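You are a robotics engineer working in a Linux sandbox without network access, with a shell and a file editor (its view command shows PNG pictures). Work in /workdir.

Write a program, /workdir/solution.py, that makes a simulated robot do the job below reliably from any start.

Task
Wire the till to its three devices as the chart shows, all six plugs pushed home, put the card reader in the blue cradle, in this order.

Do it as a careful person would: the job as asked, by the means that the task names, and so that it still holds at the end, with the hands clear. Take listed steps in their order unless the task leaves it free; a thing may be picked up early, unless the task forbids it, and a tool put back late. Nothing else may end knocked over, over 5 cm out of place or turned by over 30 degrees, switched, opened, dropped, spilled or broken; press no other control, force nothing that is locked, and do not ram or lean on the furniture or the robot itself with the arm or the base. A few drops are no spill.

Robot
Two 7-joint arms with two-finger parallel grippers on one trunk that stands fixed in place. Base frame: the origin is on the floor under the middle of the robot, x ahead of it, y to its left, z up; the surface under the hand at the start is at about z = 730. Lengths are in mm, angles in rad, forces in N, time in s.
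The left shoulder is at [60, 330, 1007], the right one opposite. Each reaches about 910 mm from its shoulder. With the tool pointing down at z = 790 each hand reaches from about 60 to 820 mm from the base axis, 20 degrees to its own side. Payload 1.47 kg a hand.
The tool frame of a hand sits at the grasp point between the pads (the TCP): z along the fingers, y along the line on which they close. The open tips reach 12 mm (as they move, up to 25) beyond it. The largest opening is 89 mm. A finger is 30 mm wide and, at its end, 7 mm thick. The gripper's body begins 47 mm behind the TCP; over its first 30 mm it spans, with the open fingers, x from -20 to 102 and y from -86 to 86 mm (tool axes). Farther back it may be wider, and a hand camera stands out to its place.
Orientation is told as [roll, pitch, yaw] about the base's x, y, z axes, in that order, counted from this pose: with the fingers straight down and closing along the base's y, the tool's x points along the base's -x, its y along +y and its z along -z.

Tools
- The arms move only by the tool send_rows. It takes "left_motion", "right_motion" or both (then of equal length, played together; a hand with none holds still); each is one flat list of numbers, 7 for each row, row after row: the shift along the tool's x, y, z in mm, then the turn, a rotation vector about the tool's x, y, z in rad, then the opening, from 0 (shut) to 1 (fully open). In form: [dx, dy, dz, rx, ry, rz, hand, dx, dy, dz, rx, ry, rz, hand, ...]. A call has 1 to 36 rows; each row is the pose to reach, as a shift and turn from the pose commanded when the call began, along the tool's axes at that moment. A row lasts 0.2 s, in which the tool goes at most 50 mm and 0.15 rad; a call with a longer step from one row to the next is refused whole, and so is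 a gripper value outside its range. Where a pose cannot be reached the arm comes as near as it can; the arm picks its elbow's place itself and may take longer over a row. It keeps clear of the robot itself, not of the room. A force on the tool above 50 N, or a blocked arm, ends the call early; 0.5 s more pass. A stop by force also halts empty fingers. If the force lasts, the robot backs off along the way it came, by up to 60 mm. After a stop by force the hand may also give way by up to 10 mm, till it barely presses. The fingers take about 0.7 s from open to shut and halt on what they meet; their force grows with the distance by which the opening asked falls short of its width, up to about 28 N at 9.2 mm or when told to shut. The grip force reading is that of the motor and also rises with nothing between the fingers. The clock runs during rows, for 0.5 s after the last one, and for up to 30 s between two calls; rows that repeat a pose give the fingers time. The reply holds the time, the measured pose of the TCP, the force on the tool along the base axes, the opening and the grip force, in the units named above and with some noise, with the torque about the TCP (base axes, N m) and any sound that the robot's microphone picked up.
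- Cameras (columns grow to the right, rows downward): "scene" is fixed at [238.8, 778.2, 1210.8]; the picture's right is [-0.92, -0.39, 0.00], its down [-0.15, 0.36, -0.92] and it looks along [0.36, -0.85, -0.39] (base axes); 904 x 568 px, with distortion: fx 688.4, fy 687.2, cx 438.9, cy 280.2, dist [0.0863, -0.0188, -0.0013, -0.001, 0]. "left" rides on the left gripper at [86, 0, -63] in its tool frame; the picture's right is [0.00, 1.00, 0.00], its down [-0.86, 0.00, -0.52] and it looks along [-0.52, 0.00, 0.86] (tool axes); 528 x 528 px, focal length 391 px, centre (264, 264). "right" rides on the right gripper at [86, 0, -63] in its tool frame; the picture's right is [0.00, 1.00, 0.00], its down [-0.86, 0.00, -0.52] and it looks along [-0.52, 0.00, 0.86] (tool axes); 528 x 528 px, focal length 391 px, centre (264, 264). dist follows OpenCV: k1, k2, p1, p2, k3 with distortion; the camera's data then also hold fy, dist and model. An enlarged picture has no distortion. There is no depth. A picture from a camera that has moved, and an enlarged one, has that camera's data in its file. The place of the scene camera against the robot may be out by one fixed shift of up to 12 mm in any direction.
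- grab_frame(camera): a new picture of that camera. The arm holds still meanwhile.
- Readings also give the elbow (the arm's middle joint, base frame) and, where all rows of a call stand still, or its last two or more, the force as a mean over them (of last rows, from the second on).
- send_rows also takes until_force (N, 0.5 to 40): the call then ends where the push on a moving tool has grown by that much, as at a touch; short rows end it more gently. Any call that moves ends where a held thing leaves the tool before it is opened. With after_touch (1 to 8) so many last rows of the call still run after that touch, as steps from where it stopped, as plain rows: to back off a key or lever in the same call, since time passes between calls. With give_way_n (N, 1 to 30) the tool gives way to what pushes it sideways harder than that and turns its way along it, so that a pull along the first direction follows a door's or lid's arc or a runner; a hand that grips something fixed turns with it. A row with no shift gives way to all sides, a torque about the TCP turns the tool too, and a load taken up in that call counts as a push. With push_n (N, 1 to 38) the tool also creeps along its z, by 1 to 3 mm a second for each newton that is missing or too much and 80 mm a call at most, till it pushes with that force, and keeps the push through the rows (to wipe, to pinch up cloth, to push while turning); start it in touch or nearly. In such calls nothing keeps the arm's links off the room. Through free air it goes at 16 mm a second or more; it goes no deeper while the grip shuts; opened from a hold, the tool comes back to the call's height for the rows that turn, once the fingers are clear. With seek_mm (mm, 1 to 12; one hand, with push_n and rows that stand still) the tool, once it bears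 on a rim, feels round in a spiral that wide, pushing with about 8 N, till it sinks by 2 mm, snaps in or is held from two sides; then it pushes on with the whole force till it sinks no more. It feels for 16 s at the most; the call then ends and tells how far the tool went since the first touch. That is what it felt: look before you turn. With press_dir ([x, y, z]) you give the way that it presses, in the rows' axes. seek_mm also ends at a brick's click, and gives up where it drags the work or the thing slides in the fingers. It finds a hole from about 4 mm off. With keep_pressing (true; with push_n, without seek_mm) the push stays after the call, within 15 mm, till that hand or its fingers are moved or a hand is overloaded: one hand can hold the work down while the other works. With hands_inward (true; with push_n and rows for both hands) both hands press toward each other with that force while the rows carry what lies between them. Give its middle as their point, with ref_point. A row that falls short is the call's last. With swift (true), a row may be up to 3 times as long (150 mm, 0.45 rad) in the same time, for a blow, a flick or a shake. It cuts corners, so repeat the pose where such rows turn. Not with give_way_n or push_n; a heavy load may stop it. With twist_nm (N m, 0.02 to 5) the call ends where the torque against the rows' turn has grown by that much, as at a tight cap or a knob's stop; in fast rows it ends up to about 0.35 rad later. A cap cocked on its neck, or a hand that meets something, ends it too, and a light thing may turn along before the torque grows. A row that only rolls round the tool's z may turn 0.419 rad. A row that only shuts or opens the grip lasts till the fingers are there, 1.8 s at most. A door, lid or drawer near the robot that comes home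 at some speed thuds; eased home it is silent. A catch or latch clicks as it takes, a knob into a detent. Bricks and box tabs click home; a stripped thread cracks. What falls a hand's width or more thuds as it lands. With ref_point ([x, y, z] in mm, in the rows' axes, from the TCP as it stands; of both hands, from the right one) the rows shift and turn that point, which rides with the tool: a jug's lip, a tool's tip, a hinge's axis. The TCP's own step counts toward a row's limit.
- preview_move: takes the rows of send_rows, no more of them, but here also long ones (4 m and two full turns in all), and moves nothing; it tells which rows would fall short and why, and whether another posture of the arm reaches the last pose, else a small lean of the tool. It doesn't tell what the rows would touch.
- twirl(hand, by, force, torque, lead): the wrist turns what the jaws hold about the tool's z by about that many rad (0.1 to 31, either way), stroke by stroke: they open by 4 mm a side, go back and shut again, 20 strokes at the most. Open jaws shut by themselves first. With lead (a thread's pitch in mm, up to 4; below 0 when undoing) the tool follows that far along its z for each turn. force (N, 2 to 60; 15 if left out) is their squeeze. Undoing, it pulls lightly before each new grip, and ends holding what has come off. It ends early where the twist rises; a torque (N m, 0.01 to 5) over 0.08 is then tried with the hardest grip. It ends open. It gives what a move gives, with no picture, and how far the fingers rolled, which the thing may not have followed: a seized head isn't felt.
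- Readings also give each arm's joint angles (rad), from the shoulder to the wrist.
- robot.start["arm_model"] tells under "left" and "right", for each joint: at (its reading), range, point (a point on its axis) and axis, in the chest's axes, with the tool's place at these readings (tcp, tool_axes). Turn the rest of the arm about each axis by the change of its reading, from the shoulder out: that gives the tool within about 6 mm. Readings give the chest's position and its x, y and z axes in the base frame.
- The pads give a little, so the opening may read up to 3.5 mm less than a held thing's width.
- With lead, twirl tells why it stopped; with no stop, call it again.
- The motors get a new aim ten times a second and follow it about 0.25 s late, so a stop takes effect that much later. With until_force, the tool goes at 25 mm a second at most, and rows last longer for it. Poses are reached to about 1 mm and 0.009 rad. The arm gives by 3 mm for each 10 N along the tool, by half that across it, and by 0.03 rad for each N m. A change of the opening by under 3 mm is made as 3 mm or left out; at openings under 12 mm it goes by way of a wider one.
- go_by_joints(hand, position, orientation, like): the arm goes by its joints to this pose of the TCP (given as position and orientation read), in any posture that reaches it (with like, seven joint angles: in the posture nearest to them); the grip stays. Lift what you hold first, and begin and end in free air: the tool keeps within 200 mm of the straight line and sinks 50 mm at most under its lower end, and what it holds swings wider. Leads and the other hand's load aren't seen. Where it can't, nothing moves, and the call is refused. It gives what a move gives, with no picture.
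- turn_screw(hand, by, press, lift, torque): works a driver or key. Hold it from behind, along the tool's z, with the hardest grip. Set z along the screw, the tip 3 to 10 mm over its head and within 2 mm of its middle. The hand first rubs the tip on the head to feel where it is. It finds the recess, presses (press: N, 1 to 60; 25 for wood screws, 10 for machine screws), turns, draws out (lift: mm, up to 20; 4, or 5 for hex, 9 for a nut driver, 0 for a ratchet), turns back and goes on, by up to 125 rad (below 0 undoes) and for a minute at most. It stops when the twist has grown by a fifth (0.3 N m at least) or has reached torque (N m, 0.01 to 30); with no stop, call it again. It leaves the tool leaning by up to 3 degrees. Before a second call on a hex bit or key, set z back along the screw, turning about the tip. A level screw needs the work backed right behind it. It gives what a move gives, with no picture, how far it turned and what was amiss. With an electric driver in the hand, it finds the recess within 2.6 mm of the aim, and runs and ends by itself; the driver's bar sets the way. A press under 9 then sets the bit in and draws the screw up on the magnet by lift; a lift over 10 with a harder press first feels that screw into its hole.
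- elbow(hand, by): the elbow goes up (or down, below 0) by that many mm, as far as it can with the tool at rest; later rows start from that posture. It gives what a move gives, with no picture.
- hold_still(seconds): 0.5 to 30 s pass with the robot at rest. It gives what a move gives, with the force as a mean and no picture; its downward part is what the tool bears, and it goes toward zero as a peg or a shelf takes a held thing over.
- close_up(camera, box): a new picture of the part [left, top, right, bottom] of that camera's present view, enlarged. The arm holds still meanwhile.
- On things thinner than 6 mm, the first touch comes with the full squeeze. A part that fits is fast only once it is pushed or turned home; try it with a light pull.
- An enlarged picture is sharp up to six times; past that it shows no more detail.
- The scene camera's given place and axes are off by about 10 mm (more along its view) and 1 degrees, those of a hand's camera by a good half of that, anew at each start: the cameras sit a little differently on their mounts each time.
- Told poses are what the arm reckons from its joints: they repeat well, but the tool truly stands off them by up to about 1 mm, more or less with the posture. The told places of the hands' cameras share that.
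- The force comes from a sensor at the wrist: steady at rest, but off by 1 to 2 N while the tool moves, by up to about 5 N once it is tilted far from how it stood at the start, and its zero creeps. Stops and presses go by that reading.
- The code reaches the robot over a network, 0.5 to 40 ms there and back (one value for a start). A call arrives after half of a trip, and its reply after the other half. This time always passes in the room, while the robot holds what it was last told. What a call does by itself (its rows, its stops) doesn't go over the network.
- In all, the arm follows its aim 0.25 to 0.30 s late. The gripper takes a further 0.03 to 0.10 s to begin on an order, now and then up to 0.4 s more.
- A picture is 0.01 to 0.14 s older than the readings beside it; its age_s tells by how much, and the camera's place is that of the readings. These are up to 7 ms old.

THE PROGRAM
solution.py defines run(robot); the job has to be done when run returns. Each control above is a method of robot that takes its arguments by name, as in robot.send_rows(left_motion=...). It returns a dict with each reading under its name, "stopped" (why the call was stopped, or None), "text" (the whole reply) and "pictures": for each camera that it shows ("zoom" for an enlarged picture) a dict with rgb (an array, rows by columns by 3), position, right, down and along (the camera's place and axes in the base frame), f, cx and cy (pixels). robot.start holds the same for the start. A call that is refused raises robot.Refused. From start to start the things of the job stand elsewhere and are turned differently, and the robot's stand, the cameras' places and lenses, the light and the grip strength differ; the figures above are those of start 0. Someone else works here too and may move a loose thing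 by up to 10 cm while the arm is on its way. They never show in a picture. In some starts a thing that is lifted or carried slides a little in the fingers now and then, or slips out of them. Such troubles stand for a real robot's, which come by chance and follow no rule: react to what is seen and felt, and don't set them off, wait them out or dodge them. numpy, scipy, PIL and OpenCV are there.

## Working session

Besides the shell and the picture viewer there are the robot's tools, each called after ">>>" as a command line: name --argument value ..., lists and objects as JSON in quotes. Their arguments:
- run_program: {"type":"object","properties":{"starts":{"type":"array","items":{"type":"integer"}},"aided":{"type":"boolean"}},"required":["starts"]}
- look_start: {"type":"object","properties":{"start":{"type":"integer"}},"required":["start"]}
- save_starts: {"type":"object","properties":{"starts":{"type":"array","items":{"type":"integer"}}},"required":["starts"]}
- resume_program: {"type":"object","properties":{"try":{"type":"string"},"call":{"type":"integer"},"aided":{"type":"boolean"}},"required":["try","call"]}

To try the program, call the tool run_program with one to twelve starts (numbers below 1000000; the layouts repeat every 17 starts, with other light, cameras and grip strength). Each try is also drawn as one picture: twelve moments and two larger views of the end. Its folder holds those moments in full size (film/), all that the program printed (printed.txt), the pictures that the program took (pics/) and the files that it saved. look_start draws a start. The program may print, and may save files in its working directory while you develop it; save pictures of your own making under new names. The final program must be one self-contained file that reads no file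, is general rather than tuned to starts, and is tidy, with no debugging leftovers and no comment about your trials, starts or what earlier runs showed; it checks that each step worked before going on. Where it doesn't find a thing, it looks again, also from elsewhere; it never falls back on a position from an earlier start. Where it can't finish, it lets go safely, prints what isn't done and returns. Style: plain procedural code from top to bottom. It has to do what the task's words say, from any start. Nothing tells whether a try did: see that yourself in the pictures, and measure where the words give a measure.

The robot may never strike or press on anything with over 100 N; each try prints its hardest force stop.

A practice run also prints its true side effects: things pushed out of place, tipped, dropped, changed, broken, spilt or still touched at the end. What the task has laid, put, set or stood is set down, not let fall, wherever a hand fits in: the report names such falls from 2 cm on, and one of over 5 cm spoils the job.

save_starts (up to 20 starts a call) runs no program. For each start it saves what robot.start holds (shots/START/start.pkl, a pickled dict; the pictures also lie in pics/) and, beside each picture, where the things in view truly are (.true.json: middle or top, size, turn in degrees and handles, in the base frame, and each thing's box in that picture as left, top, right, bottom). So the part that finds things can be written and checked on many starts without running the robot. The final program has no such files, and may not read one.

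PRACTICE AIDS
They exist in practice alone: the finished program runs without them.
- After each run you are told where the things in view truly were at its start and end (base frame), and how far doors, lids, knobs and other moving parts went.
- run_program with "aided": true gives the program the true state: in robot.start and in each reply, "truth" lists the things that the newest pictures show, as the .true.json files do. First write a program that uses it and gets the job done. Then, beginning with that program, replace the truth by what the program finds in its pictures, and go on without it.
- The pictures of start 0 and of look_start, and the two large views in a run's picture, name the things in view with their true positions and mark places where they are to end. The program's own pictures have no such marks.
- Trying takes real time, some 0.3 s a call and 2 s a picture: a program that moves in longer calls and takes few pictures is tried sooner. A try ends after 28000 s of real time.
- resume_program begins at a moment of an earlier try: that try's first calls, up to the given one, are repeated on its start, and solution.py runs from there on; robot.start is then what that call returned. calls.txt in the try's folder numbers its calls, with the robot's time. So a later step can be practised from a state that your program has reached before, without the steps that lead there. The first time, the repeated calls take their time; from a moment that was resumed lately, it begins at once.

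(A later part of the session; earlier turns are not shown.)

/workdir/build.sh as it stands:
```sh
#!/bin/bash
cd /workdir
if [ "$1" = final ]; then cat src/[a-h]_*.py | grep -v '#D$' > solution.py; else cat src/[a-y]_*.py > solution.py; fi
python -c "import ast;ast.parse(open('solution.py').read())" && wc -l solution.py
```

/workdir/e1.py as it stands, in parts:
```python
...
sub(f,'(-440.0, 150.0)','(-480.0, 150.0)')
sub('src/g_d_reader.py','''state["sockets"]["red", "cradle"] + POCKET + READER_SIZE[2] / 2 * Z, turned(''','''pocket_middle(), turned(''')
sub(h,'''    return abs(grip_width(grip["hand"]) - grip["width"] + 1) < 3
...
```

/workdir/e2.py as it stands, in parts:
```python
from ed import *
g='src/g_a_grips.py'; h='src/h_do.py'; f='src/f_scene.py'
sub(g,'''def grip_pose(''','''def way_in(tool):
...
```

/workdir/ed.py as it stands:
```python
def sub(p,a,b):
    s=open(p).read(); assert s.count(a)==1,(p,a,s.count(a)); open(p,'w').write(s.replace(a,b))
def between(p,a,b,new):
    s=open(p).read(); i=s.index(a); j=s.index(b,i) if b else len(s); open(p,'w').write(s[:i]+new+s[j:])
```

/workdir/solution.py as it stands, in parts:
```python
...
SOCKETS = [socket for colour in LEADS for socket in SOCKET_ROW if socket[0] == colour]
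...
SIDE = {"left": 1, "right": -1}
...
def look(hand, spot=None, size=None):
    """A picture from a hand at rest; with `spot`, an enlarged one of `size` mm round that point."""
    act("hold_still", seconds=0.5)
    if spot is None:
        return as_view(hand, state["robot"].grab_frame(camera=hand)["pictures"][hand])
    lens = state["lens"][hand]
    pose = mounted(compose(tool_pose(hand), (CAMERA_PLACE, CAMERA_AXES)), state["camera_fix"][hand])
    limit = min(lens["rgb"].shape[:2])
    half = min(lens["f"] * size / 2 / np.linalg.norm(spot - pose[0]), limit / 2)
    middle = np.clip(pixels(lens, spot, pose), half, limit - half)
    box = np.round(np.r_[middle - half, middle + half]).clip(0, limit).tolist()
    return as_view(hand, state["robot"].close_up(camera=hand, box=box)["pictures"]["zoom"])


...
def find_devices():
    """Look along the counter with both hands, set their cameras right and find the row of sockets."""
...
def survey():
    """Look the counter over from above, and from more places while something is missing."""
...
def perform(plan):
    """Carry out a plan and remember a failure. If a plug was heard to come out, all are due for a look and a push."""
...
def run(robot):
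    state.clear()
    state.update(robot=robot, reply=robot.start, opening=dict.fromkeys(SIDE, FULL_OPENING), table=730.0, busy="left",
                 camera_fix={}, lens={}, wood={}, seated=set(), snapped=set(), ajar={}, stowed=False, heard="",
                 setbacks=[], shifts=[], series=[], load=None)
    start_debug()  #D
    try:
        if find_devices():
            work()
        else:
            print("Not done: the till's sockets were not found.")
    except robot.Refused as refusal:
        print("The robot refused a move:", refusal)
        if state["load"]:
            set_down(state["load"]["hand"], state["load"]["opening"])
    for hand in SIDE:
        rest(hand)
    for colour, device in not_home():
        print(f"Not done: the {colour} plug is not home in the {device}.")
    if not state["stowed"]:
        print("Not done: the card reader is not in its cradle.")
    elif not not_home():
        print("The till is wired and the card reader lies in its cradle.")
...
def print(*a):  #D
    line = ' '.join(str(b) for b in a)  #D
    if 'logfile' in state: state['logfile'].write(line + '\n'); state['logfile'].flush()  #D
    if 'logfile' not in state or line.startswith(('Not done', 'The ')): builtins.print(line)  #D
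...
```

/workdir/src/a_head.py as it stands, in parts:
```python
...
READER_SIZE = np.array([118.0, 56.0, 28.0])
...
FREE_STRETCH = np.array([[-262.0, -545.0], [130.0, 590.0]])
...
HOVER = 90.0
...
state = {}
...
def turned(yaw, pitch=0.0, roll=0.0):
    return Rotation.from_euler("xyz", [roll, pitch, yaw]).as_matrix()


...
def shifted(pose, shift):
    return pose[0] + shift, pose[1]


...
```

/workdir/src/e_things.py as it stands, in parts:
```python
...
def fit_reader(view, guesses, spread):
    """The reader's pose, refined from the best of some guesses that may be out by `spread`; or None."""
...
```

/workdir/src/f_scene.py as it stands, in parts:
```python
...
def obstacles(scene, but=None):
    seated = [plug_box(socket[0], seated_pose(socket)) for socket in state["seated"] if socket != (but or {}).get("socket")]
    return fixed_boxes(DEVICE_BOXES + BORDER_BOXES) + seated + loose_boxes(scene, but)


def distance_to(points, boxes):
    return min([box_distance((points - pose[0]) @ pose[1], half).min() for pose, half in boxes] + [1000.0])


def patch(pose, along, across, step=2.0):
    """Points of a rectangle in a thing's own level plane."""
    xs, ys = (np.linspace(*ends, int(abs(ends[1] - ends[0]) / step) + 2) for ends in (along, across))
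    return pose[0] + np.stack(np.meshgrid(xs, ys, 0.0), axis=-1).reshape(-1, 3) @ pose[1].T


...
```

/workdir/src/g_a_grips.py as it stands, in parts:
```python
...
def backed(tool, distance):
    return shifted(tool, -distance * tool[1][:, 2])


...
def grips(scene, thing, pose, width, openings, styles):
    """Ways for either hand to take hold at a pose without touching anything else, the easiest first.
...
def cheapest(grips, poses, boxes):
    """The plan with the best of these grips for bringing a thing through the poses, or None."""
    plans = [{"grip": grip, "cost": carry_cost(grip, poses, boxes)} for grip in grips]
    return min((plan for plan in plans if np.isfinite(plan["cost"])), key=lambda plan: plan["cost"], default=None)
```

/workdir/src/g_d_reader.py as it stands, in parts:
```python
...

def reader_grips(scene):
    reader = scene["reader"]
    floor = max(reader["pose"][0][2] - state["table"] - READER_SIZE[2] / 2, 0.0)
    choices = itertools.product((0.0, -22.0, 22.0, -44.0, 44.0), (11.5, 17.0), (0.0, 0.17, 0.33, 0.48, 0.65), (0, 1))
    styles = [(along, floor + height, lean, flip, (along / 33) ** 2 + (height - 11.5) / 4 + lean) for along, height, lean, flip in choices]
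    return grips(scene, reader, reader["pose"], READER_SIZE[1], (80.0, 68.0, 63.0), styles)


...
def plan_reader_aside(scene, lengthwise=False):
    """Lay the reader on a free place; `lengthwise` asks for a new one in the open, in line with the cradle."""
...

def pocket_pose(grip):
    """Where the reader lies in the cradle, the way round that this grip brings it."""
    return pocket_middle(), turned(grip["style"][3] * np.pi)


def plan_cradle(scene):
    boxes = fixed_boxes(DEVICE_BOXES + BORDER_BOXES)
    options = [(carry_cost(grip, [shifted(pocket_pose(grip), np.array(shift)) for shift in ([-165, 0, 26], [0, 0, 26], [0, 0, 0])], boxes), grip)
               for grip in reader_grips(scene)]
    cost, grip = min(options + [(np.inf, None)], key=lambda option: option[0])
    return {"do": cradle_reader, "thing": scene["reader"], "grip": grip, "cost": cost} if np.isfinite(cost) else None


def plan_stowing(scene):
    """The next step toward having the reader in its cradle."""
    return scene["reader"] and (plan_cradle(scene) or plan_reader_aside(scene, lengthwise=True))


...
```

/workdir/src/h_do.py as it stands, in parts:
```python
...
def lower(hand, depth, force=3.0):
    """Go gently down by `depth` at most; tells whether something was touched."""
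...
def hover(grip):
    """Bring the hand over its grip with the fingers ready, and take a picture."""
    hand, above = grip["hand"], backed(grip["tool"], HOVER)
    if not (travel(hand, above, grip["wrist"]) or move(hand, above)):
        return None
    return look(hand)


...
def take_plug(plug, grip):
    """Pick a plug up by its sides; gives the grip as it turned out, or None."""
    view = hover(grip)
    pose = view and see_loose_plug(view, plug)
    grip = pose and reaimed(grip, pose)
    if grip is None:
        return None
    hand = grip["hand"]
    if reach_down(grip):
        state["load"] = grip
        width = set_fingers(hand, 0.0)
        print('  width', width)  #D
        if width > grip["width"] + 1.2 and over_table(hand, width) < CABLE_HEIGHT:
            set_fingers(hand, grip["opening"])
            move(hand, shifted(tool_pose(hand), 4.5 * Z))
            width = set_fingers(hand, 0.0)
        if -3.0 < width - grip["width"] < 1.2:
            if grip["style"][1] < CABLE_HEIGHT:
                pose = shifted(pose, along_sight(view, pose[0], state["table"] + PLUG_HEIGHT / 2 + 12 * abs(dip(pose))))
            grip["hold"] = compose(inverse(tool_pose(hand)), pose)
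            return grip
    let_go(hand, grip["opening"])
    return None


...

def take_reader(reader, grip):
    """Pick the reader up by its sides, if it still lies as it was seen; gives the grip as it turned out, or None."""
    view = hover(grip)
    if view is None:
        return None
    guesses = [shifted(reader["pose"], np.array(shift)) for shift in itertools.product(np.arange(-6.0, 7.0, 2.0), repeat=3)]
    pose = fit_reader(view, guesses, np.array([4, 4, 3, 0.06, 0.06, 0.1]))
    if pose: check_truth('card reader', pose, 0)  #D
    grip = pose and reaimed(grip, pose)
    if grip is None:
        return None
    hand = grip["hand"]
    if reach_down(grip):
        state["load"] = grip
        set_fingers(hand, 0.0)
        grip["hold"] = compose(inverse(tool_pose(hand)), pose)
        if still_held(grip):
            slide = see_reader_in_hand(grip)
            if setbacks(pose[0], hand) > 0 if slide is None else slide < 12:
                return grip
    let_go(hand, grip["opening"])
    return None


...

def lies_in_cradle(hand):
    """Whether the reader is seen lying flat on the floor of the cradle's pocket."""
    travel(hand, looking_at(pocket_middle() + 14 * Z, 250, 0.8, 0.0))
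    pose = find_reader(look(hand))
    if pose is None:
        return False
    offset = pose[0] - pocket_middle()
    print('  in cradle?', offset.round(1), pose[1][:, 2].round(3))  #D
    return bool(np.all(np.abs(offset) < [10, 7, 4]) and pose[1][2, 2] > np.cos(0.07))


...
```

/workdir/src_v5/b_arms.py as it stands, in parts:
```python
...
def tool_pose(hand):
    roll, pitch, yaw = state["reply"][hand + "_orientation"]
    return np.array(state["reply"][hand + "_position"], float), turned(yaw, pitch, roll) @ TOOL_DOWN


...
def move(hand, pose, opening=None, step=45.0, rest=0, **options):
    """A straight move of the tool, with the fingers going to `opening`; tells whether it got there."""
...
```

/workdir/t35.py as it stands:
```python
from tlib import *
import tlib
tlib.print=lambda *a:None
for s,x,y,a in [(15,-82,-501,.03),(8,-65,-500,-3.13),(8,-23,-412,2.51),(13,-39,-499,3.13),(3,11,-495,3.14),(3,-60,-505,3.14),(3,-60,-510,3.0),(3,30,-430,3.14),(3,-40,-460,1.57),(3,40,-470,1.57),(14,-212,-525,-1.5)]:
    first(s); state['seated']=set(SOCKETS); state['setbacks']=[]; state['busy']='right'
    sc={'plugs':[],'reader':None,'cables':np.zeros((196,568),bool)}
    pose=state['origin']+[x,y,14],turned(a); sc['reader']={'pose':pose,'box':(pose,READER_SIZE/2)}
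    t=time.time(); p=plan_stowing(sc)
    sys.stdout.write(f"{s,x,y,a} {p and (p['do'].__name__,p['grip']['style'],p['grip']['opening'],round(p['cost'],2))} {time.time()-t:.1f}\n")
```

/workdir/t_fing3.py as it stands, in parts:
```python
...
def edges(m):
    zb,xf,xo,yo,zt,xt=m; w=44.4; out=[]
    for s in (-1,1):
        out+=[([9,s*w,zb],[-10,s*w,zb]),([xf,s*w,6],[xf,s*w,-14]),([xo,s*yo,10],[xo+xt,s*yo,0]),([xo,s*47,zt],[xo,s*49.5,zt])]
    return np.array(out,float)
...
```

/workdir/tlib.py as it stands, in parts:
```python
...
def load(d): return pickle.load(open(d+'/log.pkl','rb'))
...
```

```bash
cd /workdir && cat > e3.py <<'EOF'
from ed import *
r='src/g_d_reader.py'; h='src/h_do.py'
sub(r,'''def pocket_pose(grip):''','''def plan_reader_drag(scene):
    """Slide a reader that the fingers cannot get round toward the open, with the shut fingertips on its screen."""
    reader = scene["reader"]
    pose, boxes = reader["pose"], obstacles(scene, reader)

    def room(shift):
        outline = patch(shifted(pose, shift), (-59, 59), (-28, 28), 8.0)
        return min(distance_to(outline, boxes), outline[:, 0].min() - state["origin"][0] - FREE_STRETCH[0, 0])

    draws = [50 * turned(yaw)[:, 0] for yaw in np.arange(0, 2 * np.pi, np.pi / 12)]
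    draw = max(draws, key=lambda draw: room(draw) - 0.3 * draw[0] - 100 * (room(draw / 3) < min(room(0 * draw), 2)))
    screen = pose[0] + pose[1] @ [25.0, 0.0, READER_SIZE[2] / 2]
    styles = [(0.0, screen[2] - state["table"], lean, 0, lean) for lean in (0.0, 0.3)]
    plans = [cheapest(grips(scene, reader, (screen, axes), 0.0, (0.0,), styles), [(screen + draw, axes)], boxes)
             for axes in map(turned, np.arange(0, 2 * np.pi, np.pi / 4))]
    plan = min(filter(None, plans), key=lambda plan: plan["cost"], default=None)
    return plan and dict(plan, do=drag_reader, thing=reader, spot=shifted(pose, draw))


def pocket_pose(grip):''')
sub(r,'''               for grip in reader_grips(scene)]
''','''               for grip in reader_grips(scene) if abs(grip["style"][0]) < 30]
''')
sub(r,'plan_reader_aside(scene, lengthwise=True))','plan_reader_aside(scene, lengthwise=True) or plan_reader_drag(scene))')
sub(h,'''def take_reader(reader, grip):''','''def see_lying_reader(view, reader):
    """The reader's pose from close by, or None if it has been moved."""
    guesses = [shifted(reader["pose"], np.array(shift)) for shift in itertools.product(np.arange(-6.0, 7.0, 2.0), repeat=3)]
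    return fit_reader(view, guesses, np.array([4, 4, 3, 0.06, 0.06, 0.1]))


def take_reader(reader, grip):''')
between(h,'''    view = hover(grip)
    if view is None:
        return None
    guesses = [shifted(reader''','''    if pose: check_truth''','''    view = hover(grip)
    pose = view and see_lying_reader(view, reader)
''')
sub(h,'''def lies_in_cradle(hand):''','''def drag_reader(plan):
    grip, view = plan["grip"], hover(plan["grip"])
    if not (view and see_lying_reader(view, plan["thing"])):
        return False
    hand, draw = grip["hand"], plan["spot"][0] - plan["thing"]["pose"][0]
    move(hand, backed(grip["tool"], HOVER - 25), opening=0.0, rest=4)
    move(hand, backed(grip["tool"], 10), step=5.0, until_force=4.0)
    drawn = lower(hand, 16.0) and move(hand, shifted(tool_pose(hand), draw), step=4.0, push_n=6.0)
    move(hand, backed(tool_pose(hand), 50))
    return drawn


def lies_in_cradle(hand):''')
EOF
python e3.py && ./build.sh && python t35.py; grep -n "DO cradle_reader" runs/012_start54/log.txt; tail -5 runs/012_start54/calls.txt; grep -n "resume" -r /workdir/*.py /workdir/*.sh 2>/dev/null | head -3
```

```text
1890 solution.py
(15, -82, -501, 0.03) ('shift_reader', (-44.0, np.float64(17.0), 0.33, 0), 63.0, np.float64(5.32)) 2.9
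(8, -65, -500, -3.13) ('shift_reader', (-44.0, np.float64(17.0), 0.17, 0), 68.0, np.float64(5.04)) 2.8
(8, -23, -412, 2.51) ('drag_reader', (0.0, np.float64(28.0), 0.0, 0), 0.0, np.float64(0.0)) 2.5
(13, -39, -499, 3.13) ('shift_reader', (-22.0, np.float64(17.0), 0.17, 0), 63.0, np.float64(3.62)) 2.6
(3, 11, -495, 3.14) ('cradle_reader', (-22.0, np.float64(17.0), 0.33, 1), 80.0, np.float64(4.36)) 1.0
(3, -60, -505, 3.14) ('drag_reader', (0.0, np.float64(28.0), 0.0, 0), 0.0, np.float64(0.0)) 2.5
(3, -60, -510, 3.0) ('drag_reader', (0.0, np.float64(28.0), 0.0, 0), 0.0, np.float64(0.0)) 2.4
(3, 30, -430, 3.14) ('shift_reader', (44.0, np.float64(11.5), 0.65, 1), 80.0, np.float64(3.16)) 3.5
(3, -40, -460, 1.57) ('cradle_reader', (0.0, np.float64(11.5), 0.33, 1), 80.0, np.float64(0.55)) 1.3
(3, 40, -470, 1.57) ('drag_reader', (0.0, np.float64(28.0), 0.0, 0), 0.0, np.float64(0.41)) 2.3
(14, -212, -525, -1.5) ('cradle_reader', (0.0, np.float64(11.5), 0.33, 0), 80.0, np.float64(0.41)) 3.6
851:DO cradle_reader   right [ 0.   11.5   0.17  0.  ] [ 653. -431.  745.]  call 646
700 923.2 s send_rows
701 924.2 s hold_still
702 924.2 s grab_frame
703 927.6 s go_by_joints
704 928.4 s send_rows
```

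```bash
cd /workdir && cat > e4.py <<'EOF'
from ed import *
r='src/g_d_reader.py'
sub(r,'''def reader_grips(scene):
''','''def reader_grips(scene, firm=False):
    """Grips round the reader's middle; unless they have to be firm, also by its ends and by its upper edges."""
''')
between(r,'''    choices = itertools''','''    styles = [(along, floor''','''    alongs, heights = ((0.0, -22.0, 22.0), (11.5,)) if firm else ((0.0, -22.0, 22.0, -44.0, 44.0), (11.5, 17.0))
    choices = itertools.product(alongs, heights, (0.0, 0.17, 0.33, 0.48, 0.65), (0, 1))
''')
sub(r,'reader_grips(scene) if abs(grip["style"][0]) < 30]','reader_grips(scene, firm=True)]')
EOF
python e4.py && ./build.sh && python t35.py | cut -c1-100 && cp solution.py sol_debug.py && python - <<'EOF'
from ed import *
sub('solution.py','''        if find_devices():
''','''        if find_devices():
            state["seated"], state["snapped"] = set(SOCKETS), set(SOCKETS)
            perform(plan_reader_drag(survey()))
''')
sub('solution.py','''    state.clear()
''','''    state.clear()
    builtins.print(list(robot.start))
''')
EOF
```

```text
1892 solution.py
(15, -82, -501, 0.03) ('shift_reader', (-44.0, np.float64(17.0), 0.33, 0), 63.0, np.float64(5.32)) 2
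(8, -65, -500, -3.13) ('shift_reader', (-44.0, np.float64(17.0), 0.17, 0), 68.0, np.float64(5.04)) 2
(8, -23, -412, 2.51) ('drag_reader', (0.0, np.float64(28.0), 0.0, 0), 0.0, np.float64(0.0)) 2.1
(13, -39, -499, 3.13) ('shift_reader', (-22.0, np.float64(17.0), 0.17, 0), 63.0, np.float64(3.62)) 2
(3, 11, -495, 3.14) ('shift_reader', (0.0, np.float64(11.5), 0.0, 0), 63.0, np.float64(1.22)) 2.7
(3, -60, -505, 3.14) ('drag_reader', (0.0, np.float64(28.0), 0.0, 0), 0.0, np.float64(0.0)) 2.0
(3, -60, -510, 3.0) ('drag_reader', (0.0, np.float64(28.0), 0.0, 0), 0.0, np.float64(0.0)) 2.0
(3, 30, -430, 3.14) ('shift_reader', (44.0, np.float64(11.5), 0.65, 1), 80.0, np.float64(3.16)) 2.9
(3, -40, -460, 1.57) ('cradle_reader', (0.0, np.float64(11.5), 0.33, 1), 80.0, np.float64(0.55)) 0.4
(3, 40, -470, 1.57) ('drag_reader', (0.0, np.float64(28.0), 0.0, 0), 0.0, np.float64(0.41)) 1.9
(14, -212, -525, -1.5) ('cradle_reader', (0.0, np.float64(11.5), 0.33, 0), 80.0, np.float64(0.41)) 1
```

>>> resume_program --try "012_start54" --call 704

```text
start 54: the program ran to its end; ended at 1027 s after 72 calls; force stops 0; side effects: none; picture: runs/013_start54/film.png
truly, at the start (base frame, mm): blue lead middle [576.0, 265.0, 733.0]; blue plug middle [654.0, 372.0, 737.0], turned -79.0 degrees; blue plug middle [688.0, 195.0, 737.0], turned -79.0 degrees; yellow lead middle [536.0, -3.0, 733.0]; yellow plug middle [615.0, 124.0, 737.0], turned -79.0 degrees; yellow plug middle [656.0, -92.0, 737.0], turned -79.0 degrees; red lead middle [614.0, -173.0, 733.0]; red plug middle [754.0, -144.0, 737.0], turned -125.0 degrees; red plug middle [650.0, -291.0, 737.0], turned -125.0 degrees; card reader middle [654.0, -432.0, 744.0], turned 90.0 degrees; blue cradle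 top [793.0, -215.0, 760.0], turned -90.0 degrees
truly, at the end (base frame, mm): blue lead middle [599.0, 183.0, 740.0]; blue plug middle [689.0, 290.0, 754.0], turned -90.0 degrees; blue plug middle [689.0, 75.0, 754.0], turned -90.0 degrees; yellow lead middle [601.0, -210.0, 743.0]; yellow plug middle [691.0, -75.0, 754.0], turned -90.0 degrees; yellow plug middle [691.0, -345.0, 754.0], turned -90.0 degrees; red lead middle [599.0, -120.0, 741.0]; red plug middle [690.0, 0.0, 754.0], turned -90.0 degrees; red plug middle [690.0, -215.0, 754.0], turned -90.0 degrees; card reader middle [716.0, -495.0, 744.0], turned 91.0 degrees; blue cradle top [793.0, -215.0, 760.0], turned -90.0 degrees; party balloon pack middle [597.0, -590.0, 787.0], turned -88.0 degrees; party whistle pack middle [597.0, -670.0, 787.0], turned -87.0 degrees
['stopped', 'text', 'time_s', 'left_position', 'left_orientation', 'left_ft_force', 'left_ft_torque', 'left_gripper_width', 'left_grip_force', 'left_joint angles', 'left_elbow', 'right_position', 'right_orientation', 'right_ft_force', 'right_ft_torque', 'right_gripper_width', 'right_grip_force', 'right_joint angles', 'right_elbow', "left joints allow a turn about the tool's z of", 'chest position', 'chest axes', 'pictures', 'arm_model']
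Not done: the till's sockets were not found.
Not done: the blue plug is not home in the printer.
Not done: the blue plug is not home in the till.
Not done: the red plug is not home in the till.
Not done: the red plug is not home in the cradle.
Not done: the yellow plug is not home in the till.
Not done: the yellow plug is not home in the scanner.
Not done: the card reader is not in its cradle.
```

```bash
cd /workdir && cat > inject.py <<'EOF'
"""inject.py RUN N [code]: debug build that starts from the state saved with scene picture N of RUN"""
import sys,pickle,glob,base64,os
from ed import *
os.system('./build.sh')
D=pickle.load(open(glob.glob(f'runs/{sys.argv[1]}/d{int(sys.argv[2]):02d}_scene.pkl')[0],'rb'))['state']
D={k:D[k] for k in ('camera_fix','wood','origin','table','sockets','seated','snapped','shifts','busy')}
code=sys.argv[3] if len(sys.argv)>3 else 'pass'
sub('solution.py','''        if find_devices():
''',f'''        import base64; state.update(pickle.loads(base64.b64decode({base64.b64encode(pickle.dumps(D))})))
        for hand in SIDE: state["lens"][hand] = look(hand)
        {code}
        if True:
''')
EOF
python inject.py 012_start54 21 'perform(plan_reader_drag(survey()))'
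```

```text
1892 solution.py
```

>>> resume_program --try "012_start54" --call 704

```text
start 54: the program ran to its end; ended at 1221 s after 190 calls; force stops 0; side effects: none; picture: runs/014_start54/film.png
truly, at the start (base frame, mm): blue lead middle [576.0, 265.0, 733.0]; blue plug middle [654.0, 372.0, 737.0], turned -79.0 degrees; blue plug middle [688.0, 195.0, 737.0], turned -79.0 degrees; yellow lead middle [536.0, -3.0, 733.0]; yellow plug middle [615.0, 124.0, 737.0], turned -79.0 degrees; yellow plug middle [656.0, -92.0, 737.0], turned -79.0 degrees; red lead middle [614.0, -173.0, 733.0]; red plug middle [754.0, -144.0, 737.0], turned -125.0 degrees; red plug middle [650.0, -291.0, 737.0], turned -125.0 degrees; card reader middle [654.0, -432.0, 744.0], turned 90.0 degrees; blue cradle top [793.0, -215.0, 760.0], turned -90.0 degrees
truly, at the end (base frame, mm): blue lead middle [599.0, 183.0, 740.0]; blue plug middle [689.0, 290.0, 754.0], turned -90.0 degrees; blue plug middle [689.0, 75.0, 754.0], turned -90.0 degrees; yellow lead middle [601.0, -210.0, 743.0]; yellow plug middle [691.0, -75.0, 754.0], turned -90.0 degrees; yellow plug middle [691.0, -345.0, 754.0], turned -90.0 degrees; red lead middle [599.0, -120.0, 741.0]; red plug middle [690.0, 0.0, 754.0], turned -90.0 degrees; red plug middle [690.0, -215.0, 754.0], turned -90.0 degrees; card reader middle [792.0, -215.0, 774.0], turned 90.0 degrees; blue cradle top [793.0, -215.0, 760.0], turned -90.0 degrees; party balloon pack middle [597.0, -590.0, 787.0], turned -88.0 degrees; party whistle pack middle [597.0, -670.0, 787.0], turned -87.0 degrees
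The till is wired and the card reader lies in its cradle.
```

```bash
cd /workdir && grep -v -E "seated\?|go_b" runs/014_start54/log.txt | cut -c1-210 | head -110
```

```text
   934 r send [532.8, -327.9, 1049.9] [0.002, -0.004, 0.001] F[-0.9, 0.6, -0.2] w88.9 j3,7 -1.314,-3.047   
   938 r send [532.9, -124.4, 1049.7] [0.0, 0.002, -0.001] F[-0.5, 0.1, 0.0] w88.9 j3,7 0.159,-2.716   
   942 r send [321.5, -519.6, 1060.2] [-0.002, 0.004, -1.028] F[-0.5, 0.3, 0.1] w88.9 j3,7 -0.178,-2.646   
   944 l send [532.4, 262.0, 1049.9] [0.0, -0.002, 0.0] F[-0.1, 0.3, -0.3] w88.5 j3,7 0.098,-3.0   
  reader [ 716.1 -495.1  742.1] -3.13 [-0.01 -0.01] 0.24 [0.01, 0.07, 0.05]
  covering {'r<y': 7.8}
SCENE 3 []
  saved d01_scene real 25
DO drag_reader   right [ 0.   25.06  0.    0.  ] [ 716. -495.  742.] [ 681. -460.  742.] call 18
   950 l send [319.1, 521.1, 1060.1] [0.0, 0.005, 1.03] F[-0.3, 0.4, -0.2] w88.5 j3,7 -0.185,-2.649   
   955 r send [691.7, -494.7, 870.5] [0.0, 0.0, -0.785] F[-0.6, 0.5, 0.0] w88.9 j3,7 0.031,-2.601   
  reader [ 715.1 -494.8  742.8] -3.13 [-0.01 -0.  ] 0.49 [0.01, 0.09, 0.02]
   958 r send [690.7, -495.4, 844.0] [0.0, 0.002, -0.785] F[-0.5, 0.5, 0.2] w0.0 j3,7 0.033,-2.599   
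   961 r send [691.3, -495.7, 789.4] [-0.001, 0.002, -0.785] F[-0.8, 0.5, 0.0] w0.0 j3,7 0.038,-2.595 {'until_force': 4.0}  
   962 r send [691.3, -495.6, 783.1] [-0.001, 0.002, -0.785] F[-0.6, 0.4, 0.0] w0.0 j3,7 0.038,-2.595 {'until_force': 4.0}  
   964 r send [691.6, -495.7, 782.5] [-0.001, 0.002, -0.785] F[-0.9, 0.3, 0.7] w0.0 j3,7 0.038,-2.594 {'until_force': 3.0} stopped in row 4 (right hand): the force on the tool changed by as much as was asked; t
   967 r send [658.2, -460.4, 782.8] [0.003, -0.005, -0.787] F[0.0, 0.0, 6.1] w0.0 j3,7 0.049,-2.545 {'push_n': 6.0}  
   968 r send [655.5, -459.9, 828.2] [0.001, -0.003, -0.785] F[-0.9, 0.4, 0.0] w0.0 j3,7 0.059,-2.543   
RESULT True
   969 r send [591.6, -459.6, 954.7] [-0.004, 0.0, -0.786] F[-0.3, 0.7, -0.2] w88.9 j3,7 0.072,-2.58   
   972 r send [533.4, -329.2, 1049.7] [0.001, -0.002, -0.002] F[-0.9, 0.5, 0.1] w88.9 j3,7 -1.319,-3.058   
   977 r send [533.2, -124.5, 1049.8] [0.004, 0.005, 0.0] F[-0.4, 0.4, 0.1] w88.9 j3,7 0.157,-2.719   
   980 r send [321.0, -519.2, 1060.7] [-0.005, -0.003, -1.029] F[-0.5, 0.3, 0.0] w88.9 j3,7 -0.173,-2.639   
   984 l send [533.2, 260.1, 1049.8] [0.004, 0.003, 0.001] F[-0.3, 0.0, -0.2] w88.9 j3,7 0.099,-2.991   
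  reader [ 683.9 -460.5  742.1] -3.13 [-0.01 -0.  ] 0.21 [0.0, 0.07, 0.05]
  covering {'r<y': 6.6}
SCENE 3 []
  saved d02_scene real 70
DO cradle_reader   right [ 0.   11.5   0.65  1.  ] [ 684. -460.  742.]  call 45
   990 l send [320.3, 520.5, 1060.0] [0.0, 0.0, 1.028] F[-0.2, 0.2, -0.3] w88.5 j3,7 -0.18,-2.648   
   997 r send [616.3, -460.6, 840.1] [0.004, -0.651, 0.009] F[-0.6, -0.2, 0.4] w88.9 j3,7 0.11,1.494   
  reader [ 685.7 -459.8  743.4] -3.13 [-0.01 -0.  ] 0.62 [0.01, 0.13, 0.07]
  reaim [1.9 0.6 0. ] 0.001 0.0
   1000 r send [634.0, -460.8, 820.4] [-0.002, -0.655, 0.01] F[-0.3, 0.0, 0.4] w79.4 j3,7 0.124,1.386   
   1001 r send [651.7, -460.4, 796.2] [-0.005, -0.649, 0.014] F[-0.3, 0.1, -0.1] w79.4 j3,7 0.12,1.314   
   1002 r send [668.4, -459.9, 774.4] [-0.005, -0.649, 0.014] F[-0.7, 0.1, -0.1] w79.4 j3,7 0.11,1.255 {'until_force': 4.0}  
   1004 r send [672.8, -460.2, 768.7] [0.011, -0.649, 0.005] F[0.0, 0.0, 0.2] w79.4 j3,7 0.112,1.271 {'until_force': 4.0}  
   1006 r send [672.5, -460.5, 768.8] [0.01, -0.649, -0.005] F[0.0, -0.4, 0.7] w55.9 j3,7 0.112,1.267   
   1008 r send [672.6, -460.5, 768.8] [0.01, -0.649, -0.005] F[-0.2, 0.0, 0.2] w80.6 j3,7 0.112,1.267   
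   1010 r send [660.1, -460.2, 784.2] [0.01, -0.649, -0.005] F[-0.7, 0.1, 0.2] w80.6 j3,7 0.119,1.295 {'until_force': 8.0}  
   1011 r send [630.3, -460.8, 824.3] [0.01, -0.649, -0.005] F[-0.3, 0.1, 0.1] w80.6 j3,7 0.122,1.449   
RESULT False
   1012 r send [563.9, -461.0, 955.8] [0.007, -0.651, 0.002] F[-0.5, 0.0, 0.1] w88.5 j3,7 -0.07,2.267   
   1020 r send [533.6, -329.8, 1049.9] [-0.002, 0.002, -0.002] F[-0.6, 0.4, 0.3] w88.5 j3,7 -1.342,-3.067   
   1024 r send [532.6, -124.5, 1049.7] [-0.002, 0.003, -0.002] F[-0.7, 0.3, -0.1] w88.5 j3,7 0.173,-2.714   
   1027 r send [320.8, -518.9, 1060.5] [-0.005, -0.004, -1.032] F[-0.6, 0.1, 0.1] w88.5 j3,7 -0.176,-2.635   
   1030 l send [532.8, 260.5, 1050.1] [0.0, 0.002, 0.002] F[-0.1, 0.4, -0.3] w88.5 j3,7 0.103,-2.995   
  reader [ 683.7 -460.5  742. ] -3.13 [-0.01 -0.01] 0.22 [0.0, 0.06, 0.05]
  covering {'r<y': 9.0}
SCENE 3 []
  saved d03_scene real 119
DO cradle_reader   right [ 0.   11.5   0.65  1.  ] [ 684. -461.  742.]  call 76
   1036 l send [320.6, 519.3, 1059.3] [0.005, -0.002, 1.031] F[0.1, 0.0, -0.2] w88.5 j3,7 -0.175,-2.639   
   1043 r send [616.0, -461.3, 841.3] [-0.002, -0.649, 0.007] F[-0.5, -0.1, 0.4] w88.5 j3,7 0.126,1.513   
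  reader [ 685.3 -459.8  743.5] -3.13 [-0.01 -0.  ] 0.73 [0.01, 0.14, 0.06]
  reaim [1.7 0.8 0. ] 0.001 0.0
   1045 r send [632.5, -460.8, 821.1] [0.005, -0.651, 0.003] F[-0.7, 0.0, 0.4] w80.6 j3,7 0.141,1.414   
   1046 r send [651.9, -459.3, 796.1] [-0.004, -0.644, 0.011] F[-0.9, 0.0, 0.3] w80.6 j3,7 0.143,1.349   
   1048 r send [668.3, -460.3, 774.1] [0.005, -0.651, 0.005] F[-0.3, 0.1, 0.0] w80.6 j3,7 0.133,1.251 {'until_force': 4.0}  
   1049 r send [671.9, -459.6, 769.2] [-0.004, -0.656, 0.011] F[-0.5, 0.1, 0.4] w80.6 j3,7 0.12,1.19 {'until_force': 4.0}  
   1051 r send [672.0, -460.0, 769.1] [-0.002, -0.656, 0.009] F[-0.5, 0.2, 0.2] w55.9 j3,7 0.12,1.196   
   1054 r send [671.3, -459.5, 806.9] [-0.002, -0.654, 0.011] F[-0.5, 0.3, -1.2] w55.9 j3,7 0.117,1.522 {'until_force': 5.5}  
   1057 r send [613.8, -460.3, 808.2] [-0.002, -0.657, 0.01] F[-0.5, 0.4, -1.1] w55.9 j3,7 0.119,1.14 {'until_force': 5.5}  
   1061 r send [613.3, -381.5, 807.8] [-0.007, -0.653, 0.011] F[-0.7, 0.9, 0.4] w0.0 j3,7 -0.005,0.925 {'until_force': 5.5} stopped in row 4 (right hand): the held thing left the tool; the commanded pose is now
   1063 r send [613.0, -381.1, 808.1] [-0.009, -0.655, 0.009] F[-0.6, 0.3, 0.4] w79.4 j3,7 -0.009,0.923   
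   1064 r send [600.9, -381.6, 823.8] [-0.009, -0.655, 0.009] F[-0.5, 0.2, 0.4] w79.4 j3,7 0.049,0.963 {'until_force': 8.0}  
   1065 r send [570.9, -381.2, 863.8] [-0.009, -0.655, 0.009] F[-0.3, 0.0, 0.4] w79.4 j3,7 0.384,1.323   
RESULT False
   1067 r send [524.7, -381.6, 955.7] [-0.011, -0.653, 0.008] F[-0.1, 0.3, 0.4] w88.9 j3,7 0.436,2.409   
   1074 r send [533.3, -329.3, 1050.0] [0.0, 0.002, -0.007] F[-0.1, 0.2, 0.4] w88.9 j3,7 -1.337,-3.054   
   1079 r send [533.0, -124.1, 1050.1] [0.0, -0.003, 0.0] F[-0.3, 0.2, 0.0] w88.9 j3,7 0.164,-2.716   
   1084 r send [319.7, -520.4, 1059.9] [0.002, 0.0, -1.033] F[-0.4, 0.0, 0.2] w88.9 j3,7 -0.18,-2.642   
   1087 l send [533.2, 261.7, 1051.3] [0.002, -0.003, 0.002] F[-0.2, -0.1, 0.0] w88.9 j3,7 0.028,-2.995   
  reader [ 624.4 -398.4  742.5] -3.14 [-0.01 -0.01] 0.2 [0.0, 0.06, 0.03]
  reader [ 631.5 -409.3  730.9] -3.13 [-0.02  0.05] 1.88 [0.46, 0.97, 0.29]
  reader [ 629.2 -406.6  734.7] -3.14 [-0.01  0.05] 1.88 [0.48, 0.96, 0.29]
  reader [ 631.7 -409.7  730.4] -3.13 [-0.02  0.05] 1.88 [0.46, 0.97, 0.29]
  reader [ 626.6 -403.2  739.1] 3.14 [0.   0.04] 1.88 [0.51, 0.94, 0.3]
  covering {'r<y': 7.0}
SCENE 3 []
  saved d04_scene real 181
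DO cradle_reader   right [ 0.   11.5   0.65  1.  ] [ 624. -398.  743.]  call 110
   1093 l send [320.0, 519.5, 1059.5] [0.0, -0.005, 1.03] F[-0.2, 0.1, 0.0] w88.5 j3,7 -0.176,-2.642   
   1102 r send [557.0, -398.5, 840.1] [0.0, -0.649, 0.003] F[-0.3, 0.0, -0.1] w88.9 j3,7 -0.648,1.283   
  reader [ 626.4 -398.2  743.5] -3.14 [-0.01 -0.  ] 0.44 [0.02, 0.09, 0.11]
  reaim [1.9 0.3 0. ] 0.0 0.0
   1104 r send [573.3, -398.5, 820.3] [0.0, -0.649, 0.003] F[-0.4, 0.2, 0.5] w79.4 j3,7 -0.646,1.25   
   1105 r send [592.8, -398.0, 796.8] [0.0, -0.649, 0.002] F[-0.4, -0.1, 0.6] w79.4 j3,7 -0.635,1.234   
   1107 r send [609.0, -398.7, 774.1] [0.0, -0.649, 0.002] F[0.0, 0.1, 0.5] w79.4 j3,7 -0.621,1.223 {'until_force': 4.0}  
   1108 r send [613.4, -397.9, 768.1] [0.0, -0.649, 0.002] F[-0.1, 0.1, -0.1] w79.4 j3,7 -0.616,1.225 {'until_force': 4.0}  
   1110 r send [613.1, -398.3, 768.4] [-0.004, -0.649, 0.005] F[-0.5, 0.1, 0.2] w55.9 j3,7 -0.616,1.22   
   1112 r send [613.1, -398.4, 768.5] [-0.003, -0.649, 0.005] F[-0.5, 0.1, 0.4] w80.6 j3,7 -0.616,1.22   
   1113 r send [601.1, -398.1, 784.5] [-0.001, -0.649, 0.005] F[-0.3, 0.4, 0.6] w80.6 j3,7 -0.623,1.218 {'until_force': 8.0}  
   1114 r send [570.4, -397.4, 823.8] [-0.002, -0.653, 0.007] F[-0.2, 0.2, 0.0] w80.6 j3,7 -0.63,1.234   
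RESULT False
   1116 r send [503.9, -398.5, 956.7] [-0.005, -0.653, 0.008] F[-0.1, 0.0, 0.4] w88.9 j3,7 -0.024,2.602   
   1124 r send [532.9, -329.1, 1050.0] [0.0, 0.002, -0.002] F[-0.3, 0.4, 0.4] w88.9 j3,7 -1.326,-3.06   
   1128 r send [532.9, -123.8, 1050.8] [0.0, -0.003, -0.002] F[-0.4, 0.2, 0.5] w88.9 j3,7 0.166,-2.712   
   1132 r send [321.2, -519.6, 1060.2] [0.0, 0.0, -1.03] F[-0.2, 0.1, 0.1] w88.9 j3,7 -0.175,-2.644   
   1136 l send [533.6, 258.2, 1049.7] [0.003, 0.004, 0.002] F[0.1, 0.3, -0.3] w88.5 j3,7 0.009,-2.986   
  reader [ 624.3 -398.4  742.2] -3.14 [-0.01 -0.  ] 0.18 [0.0, 0.06, 0.04]
  reader [ 627.3 -403.8  737.7] 3.14 [-0.    0.03] 1.59 [0.27, 0.84, 0.25]
  reader [ 626.3 -402.6  739.5] 3.14 [0.01 0.04] 1.59 [0.28, 0.84, 0.25]
  reader [ 628.1 -404.8  736.5] -3.14 [-0.01  0.04] 1.59 [0.27, 0.85, 0.25]
  reader [ 619.4 -394.4  751.5] 3.11 [0.06 0.05] 1.59 [0.32, 0.86, 0.25]
  covering {'r<y': 7.8}
SCENE 3 []
  saved d05_scene real 233
DO cradle_reader   right [ 0.   11.5   0.65  1.  ] [ 624. -398.  742.]  call 141
   1143 l send [319.0, 520.3, 1059.9] [0.007, 0.004, 1.028] F[-0.3, 0.0, -0.1] w88.5 j3,7 -0.182,-2.644   
```

```bash
cd /workdir && python t28.py 2>&1 | cut -c1-190 | awk '$3>0.25' | head -40; grep -h "^DO cradle_reader" runs/01[012]_start*/log.txt | sed 's/.*right//; s/.*left//' | cut -d']' -f1 | sort | uniq -c
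```

```text
011_start34 768 0.32 f0 0.5s [ 1.6 -0.3 -0.8] [-0.   -0.   -0.01]  1.02 [0.12, 0.18, 0.06] || f1 1.2s NONE  2.82 [0.65, 0.91, 0.96]  2.82 [0.98, 0.76, 1.06]  2.82 [0.98, 0.76, 1.06]  2.82 [1
011_start34 772 0.32 f0 0.5s [ 1.2 -0.3 -0.8] [-0.01  0.   -0.01]  1.17 [0.25, 0.23, 0.06] || f1 0.7s NONE  2.64 [1.02, 0.68, 0.99]  2.64 [0.98, 0.82, 1.0]
011_start38 687 0.33 f0 0.7s [ 2.  -0.5 -0.9] [-0.   -0.   -0.01]  0.94 [0.12, 0.17, 0.05] || f1 0.5s NONE  2.99 [1.08, 0.8, 1.1]
011_start38 691 0.33 f0 0.4s [ 2.9 -0.  -1.7] [-0.01  0.01 -0.01]  1.27 [0.41, 0.18, 0.08]
011_start38 729 0.32 f0 0.4s [0.8 0.  1.7] [ 0.   -0.05 -0.  ]  1.07 [0.13, 0.16, 0.05] || f1 1.2s NONE  2.8 [0.81, 0.86, 1.07]  2.8 [1.08, 1.07, 0.79]  2.8 [1.0, 0.95, 0.91]  2.8 [0.66, 0.9
011_start38 733 0.28 f0 0.5s [ 1.  -0.   0.9] [-0.01 -0.01 -0.01]  1.59 [0.31, 0.14, 0.07]
011_start40 567 0.33 f0 0.9s NONE  2.73 [0.55, 0.98, 0.76]  2.73 [0.8, 0.77, 1.05]  2.73 [0.96, 0.78, 0.97]  2.73 [0.85, 0.74, 1.01] || f1 0.6s [-3.5  0.1 -2.1] [-0.    0.01  0.  ]  0.8 [0.1
011_start40 572 0.33 f1 0.6s [-3.5  0.1 -2.1] [-0.    0.01  0.  ]  0.95 [0.2, 0.31, 0.06]
011_start45 1056 0.33 f0 1.0s NONE  2.64 [0.81, 0.93, 0.86]  2.64 [0.83, 0.95, 0.93]  2.64 [0.8, 0.97, 0.84]  2.64 [1.35, 0.76, 0.87] || f1 0.6s [-4.1 -0.  -2.2] [ 0.01  0.02 -0.  ]  1.32 [0
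011_start45 1060 0.32 f1 0.4s [-4.1 -0.  -2.4] [ 0.    0.01 -0.  ]  0.92 [0.08, 0.27, 0.06]
011_start47 588 0.48 
011_start47 598 0.48 f1 0.6s [-0.5 -0.  -1.8] [-0.    0.01 -0.  ]  1.44 [0.27, 0.4, 0.11]
011_start48 638 0.34 f0 1.1s NONE  2.9 [0.83, 0.93, 0.99]  2.9 [0.94, 1.05, 0.92]  2.9 [1.02, 1.05, 0.92]  2.9 [0.95, 1.04, 1.0] || f1 0.8s [-3.7 -0.1 -1.5] [0.   0.02 0.  ]  1.36 [0.13, 0.2
011_start48 642 0.33 f1 0.4s [-3.6 -0.  -1.7] [ 0.    0.01 -0.  ]  1.26 [0.11, 0.33, 0.07]
011_start48 701 0.32 f0 0.8s NONE  2.87 [0.82, 1.06, 1.08]  2.87 [0.71, 1.08, 1.09]  2.87 [0.9, 1.04, 1.06] || f1 0.6s [-0.8 -0.   2.1] [ 0.01  0.06 -0.01]  0.87 [0.12, 0.19, 0.08]
011_start49 673 0.33 f0 1.0s NONE  2.56 [0.93, 0.72, 0.95]  2.56 [0.87, 0.71, 1.04]  2.56 [0.51, 0.97, 0.87]  2.56 [0.87, 0.81, 1.08] || f1 0.4s [-2.3  0.1 -1.7] [ 0.    0.01 -0.  ]  0.95 [0
011_start49 677 0.32 f1 0.5s [-3.3  0.  -2.3] [ 0.01  0.01 -0.  ]  1.15 [0.09, 0.2, 0.06]
012_start51 603 0.33 f0 0.4s [ 2.4 -0.1 -1.3] [-0.01 -0.01 -0.  ]  1.02 [0.12, 0.15, 0.07] || f1 0.9s NONE  2.4 [0.93, 0.72, 0.93]  2.4 [0.94, 0.7, 0.93]  2.4 [0.48, 1.12, 0.85]  2.4 [0.4, 1
012_start51 607 0.32 f0 0.5s [ 2.3 -0.1 -1.5] [-0.01  0.    0.  ]  1.1 [0.33, 0.21, 0.07] || f1 0.5s NONE  2.78 [0.93, 0.9, 1.1]  2.78 [0.92, 1.08, 0.97]
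012_start62 641 0.34 f0 0.9s NONE  2.78 [0.57, 0.96, 0.91]  2.78 [0.95, 1.01, 0.84]  2.78 [0.87, 1.0, 0.86]  2.78 [0.82, 1.01, 0.85] || f1 0.6s [ 0.2 -0.   0.2] [ 0.    0.01 -0.  ]  1.6 [0.2
012_start62 645 0.32 f0 0.4s NONE  2.81 [1.21, 1.22, 1.01] || f1 0.7s [-6.3  0.  -2.5] [ 0.    0.01 -0.  ]  1.46 [0.11, 0.3, 0.06]
012_start64 768 0.48 
012_start64 777 0.48 f0 0.5s NONE  2.99 [0.65, 1.09, 1.05] || f1 0.4s [-1.2 -0.2 -1.2] [-0.01  0.01 -0.01]  1.4 [0.25, 0.46, 0.1]
012_start64 781 0.47 f0 1.1s NONE  2.79 [0.52, 1.04, 1.31]  2.79 [0.6, 1.01, 1.33]  2.79 [0.43, 0.97, 1.14]  2.79 [0.43, 0.96, 1.15] || f1 0.7s [-3.4  0.1 -1.9] [-0.  0. -0.]  1.15 [0.29, 0.
012_start66 603 0.36 f1 0.5s [57.3 -1.  -3.5] [-0.01  0.04 -0.02]  1.73 [0.49, 0.13, 0.06]
012_start66 607 0.35 f1 0.8s [57.1 -1.  -3.4] [-0.    0.04 -0.02]  1.61 [0.45, 0.13, 0.07]
012_start66 687 0.60 f0 1.1s NONE  2.87 [0.93, 0.79, 0.95]  2.87 [0.92, 0.8, 0.93]  2.87 [0.94, 0.83, 0.99]  2.87 [0.97, 0.81, 0.96] || f1 1.0s NONE  2.9 [0.65, 0.98, 0.98]  2.9 [0.71, 0.96,
012_start66 692 0.63 f1 1.0s NONE  2.85 [0.91, 0.95, 0.97]  2.85 [0.95, 1.04, 0.95]  2.85 [0.96, 0.97, 0.94]  2.85 [0.95, 1.01, 0.95]
012_start66 697 0.60 
012_start66 1256 0.37 f0 0.5s [ 1.4 -0.1  1.2] [ 0.   -0.03  0.  ]  1.69 [0.24, 0.25, 0.09] || f1 1.0s NONE  2.61 [0.91, 0.75, 0.88]  2.61 [0.91, 0.77, 0.84]  2.61 [0.91, 0.92, 0.83]  2.61 [
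012_start66 1260 0.33 f0 1.0s [ 4.2 -0.6 -0.8] [-0.    0.   -0.02]  1.38 [0.31, 0.19, 0.06] || f1 1.2s NONE  2.84 [1.34, 0.78, 0.68]  2.84 [1.1, 0.77, 0.81]  2.84 [1.16, 0.71, 0.83]  2.84 [1
      1  [ 0.   11.28  0.    0.  
      1  [ 0.   11.29  0.33  0.  
      1  [ 0.   11.46  0.33  0.  
      1  [ 0.   11.49  0.    0.  
      1  [ 0.   11.49  0.17  0.  
      1  [ 0.   11.49  0.33  0.  
      5  [ 0.   11.5   0.17  0.  
      3  [ 0.   11.5   0.33  0.  
      2  [ 0.   11.53  0.    0.  
      1  [ 0.   11.57  0.    0.  
      1  [ 0.   11.64  0.33  0.  
      1  [ 0.   11.76  0.33  0.  
      1  [ 0.  11.5  0.   0. 
      1  [-0.   11.23  0.33  1.  
      1  [-0.   11.47  0.17  1.  
      2  [-0.   11.48  0.33  1.  
      1  [-0.   11.49  0.17  1.  
      1  [-0.   11.49  0.48  1.  
      2  [-0.   11.5   0.17  1.  
      3  [-0.   11.5   0.33  1.  
      1  [-0.   11.5   0.48  1.  
      1  [-0.   11.52  0.33  1.  
      1  [-0.   11.54  0.33  1.  
      1  [-0.   11.58  0.17  1.  
      1  [-0.   11.8   0.17  1.  
      1  [-0.   12.    0.17  1.  
      1  [-0.   13.39  0.17  1.  
      1  [-0.   39.12  0.48  1.  
      1  [-0.   39.33  0.48  1.  
      1  [-0.   39.57  0.48  1.  
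      1  [-0.   39.77  0.48  1.  
      1  [-0.   39.79  0.48  1.  
      1  [-0.   39.8   0.48  1.  
      1  [-0.   39.84  0.48  1.  
      1  [-0.   39.98  0.48  1.  
      1  [-0.   40.18  0.48  1.  
      1  [-0.   43.84  0.48  1.  
      1  [-0.   43.9   0.48  1.  
      1  [-0.   43.93  0.48  1.  
      1  [-0.   44.34  0.48  1.  
      1  [-0.   44.4   0.48  1.  
      1  [-0.   44.49  0.48  1.  
      1  [-0.   44.5   0.48  1.  
      1  [-0.   49.96  0.33  1.  
      1  [-0.   55.32  0.33  1.  
      1  [-0.  11.5  0.   1. 
      1  [-22.    10.97   0.     1.  
      1  [22.   40.    0.48  1.  
      1  [22.   40.06  0.48  1.  
      1  [22.   40.11  0.48  1.  
      1  [22.   40.13  0.48  1.  
      1  [22.   40.14  0.48  1.  
      1  [22.   40.15  0.48  1.  
      1  [22.   40.22  0.48  1.  
      1  [22.   40.25  0.48  1.  
      1  [22.   40.38  0.48  1.  
      1  [22.   40.45  0.48  1.  
      1  [22.   40.53  0.48  1.  
      1  [22.   40.55  0.48  1.  
      1  [22.   40.56  0.48  1.  
      1  [22.   40.66  0.48  1.  
```

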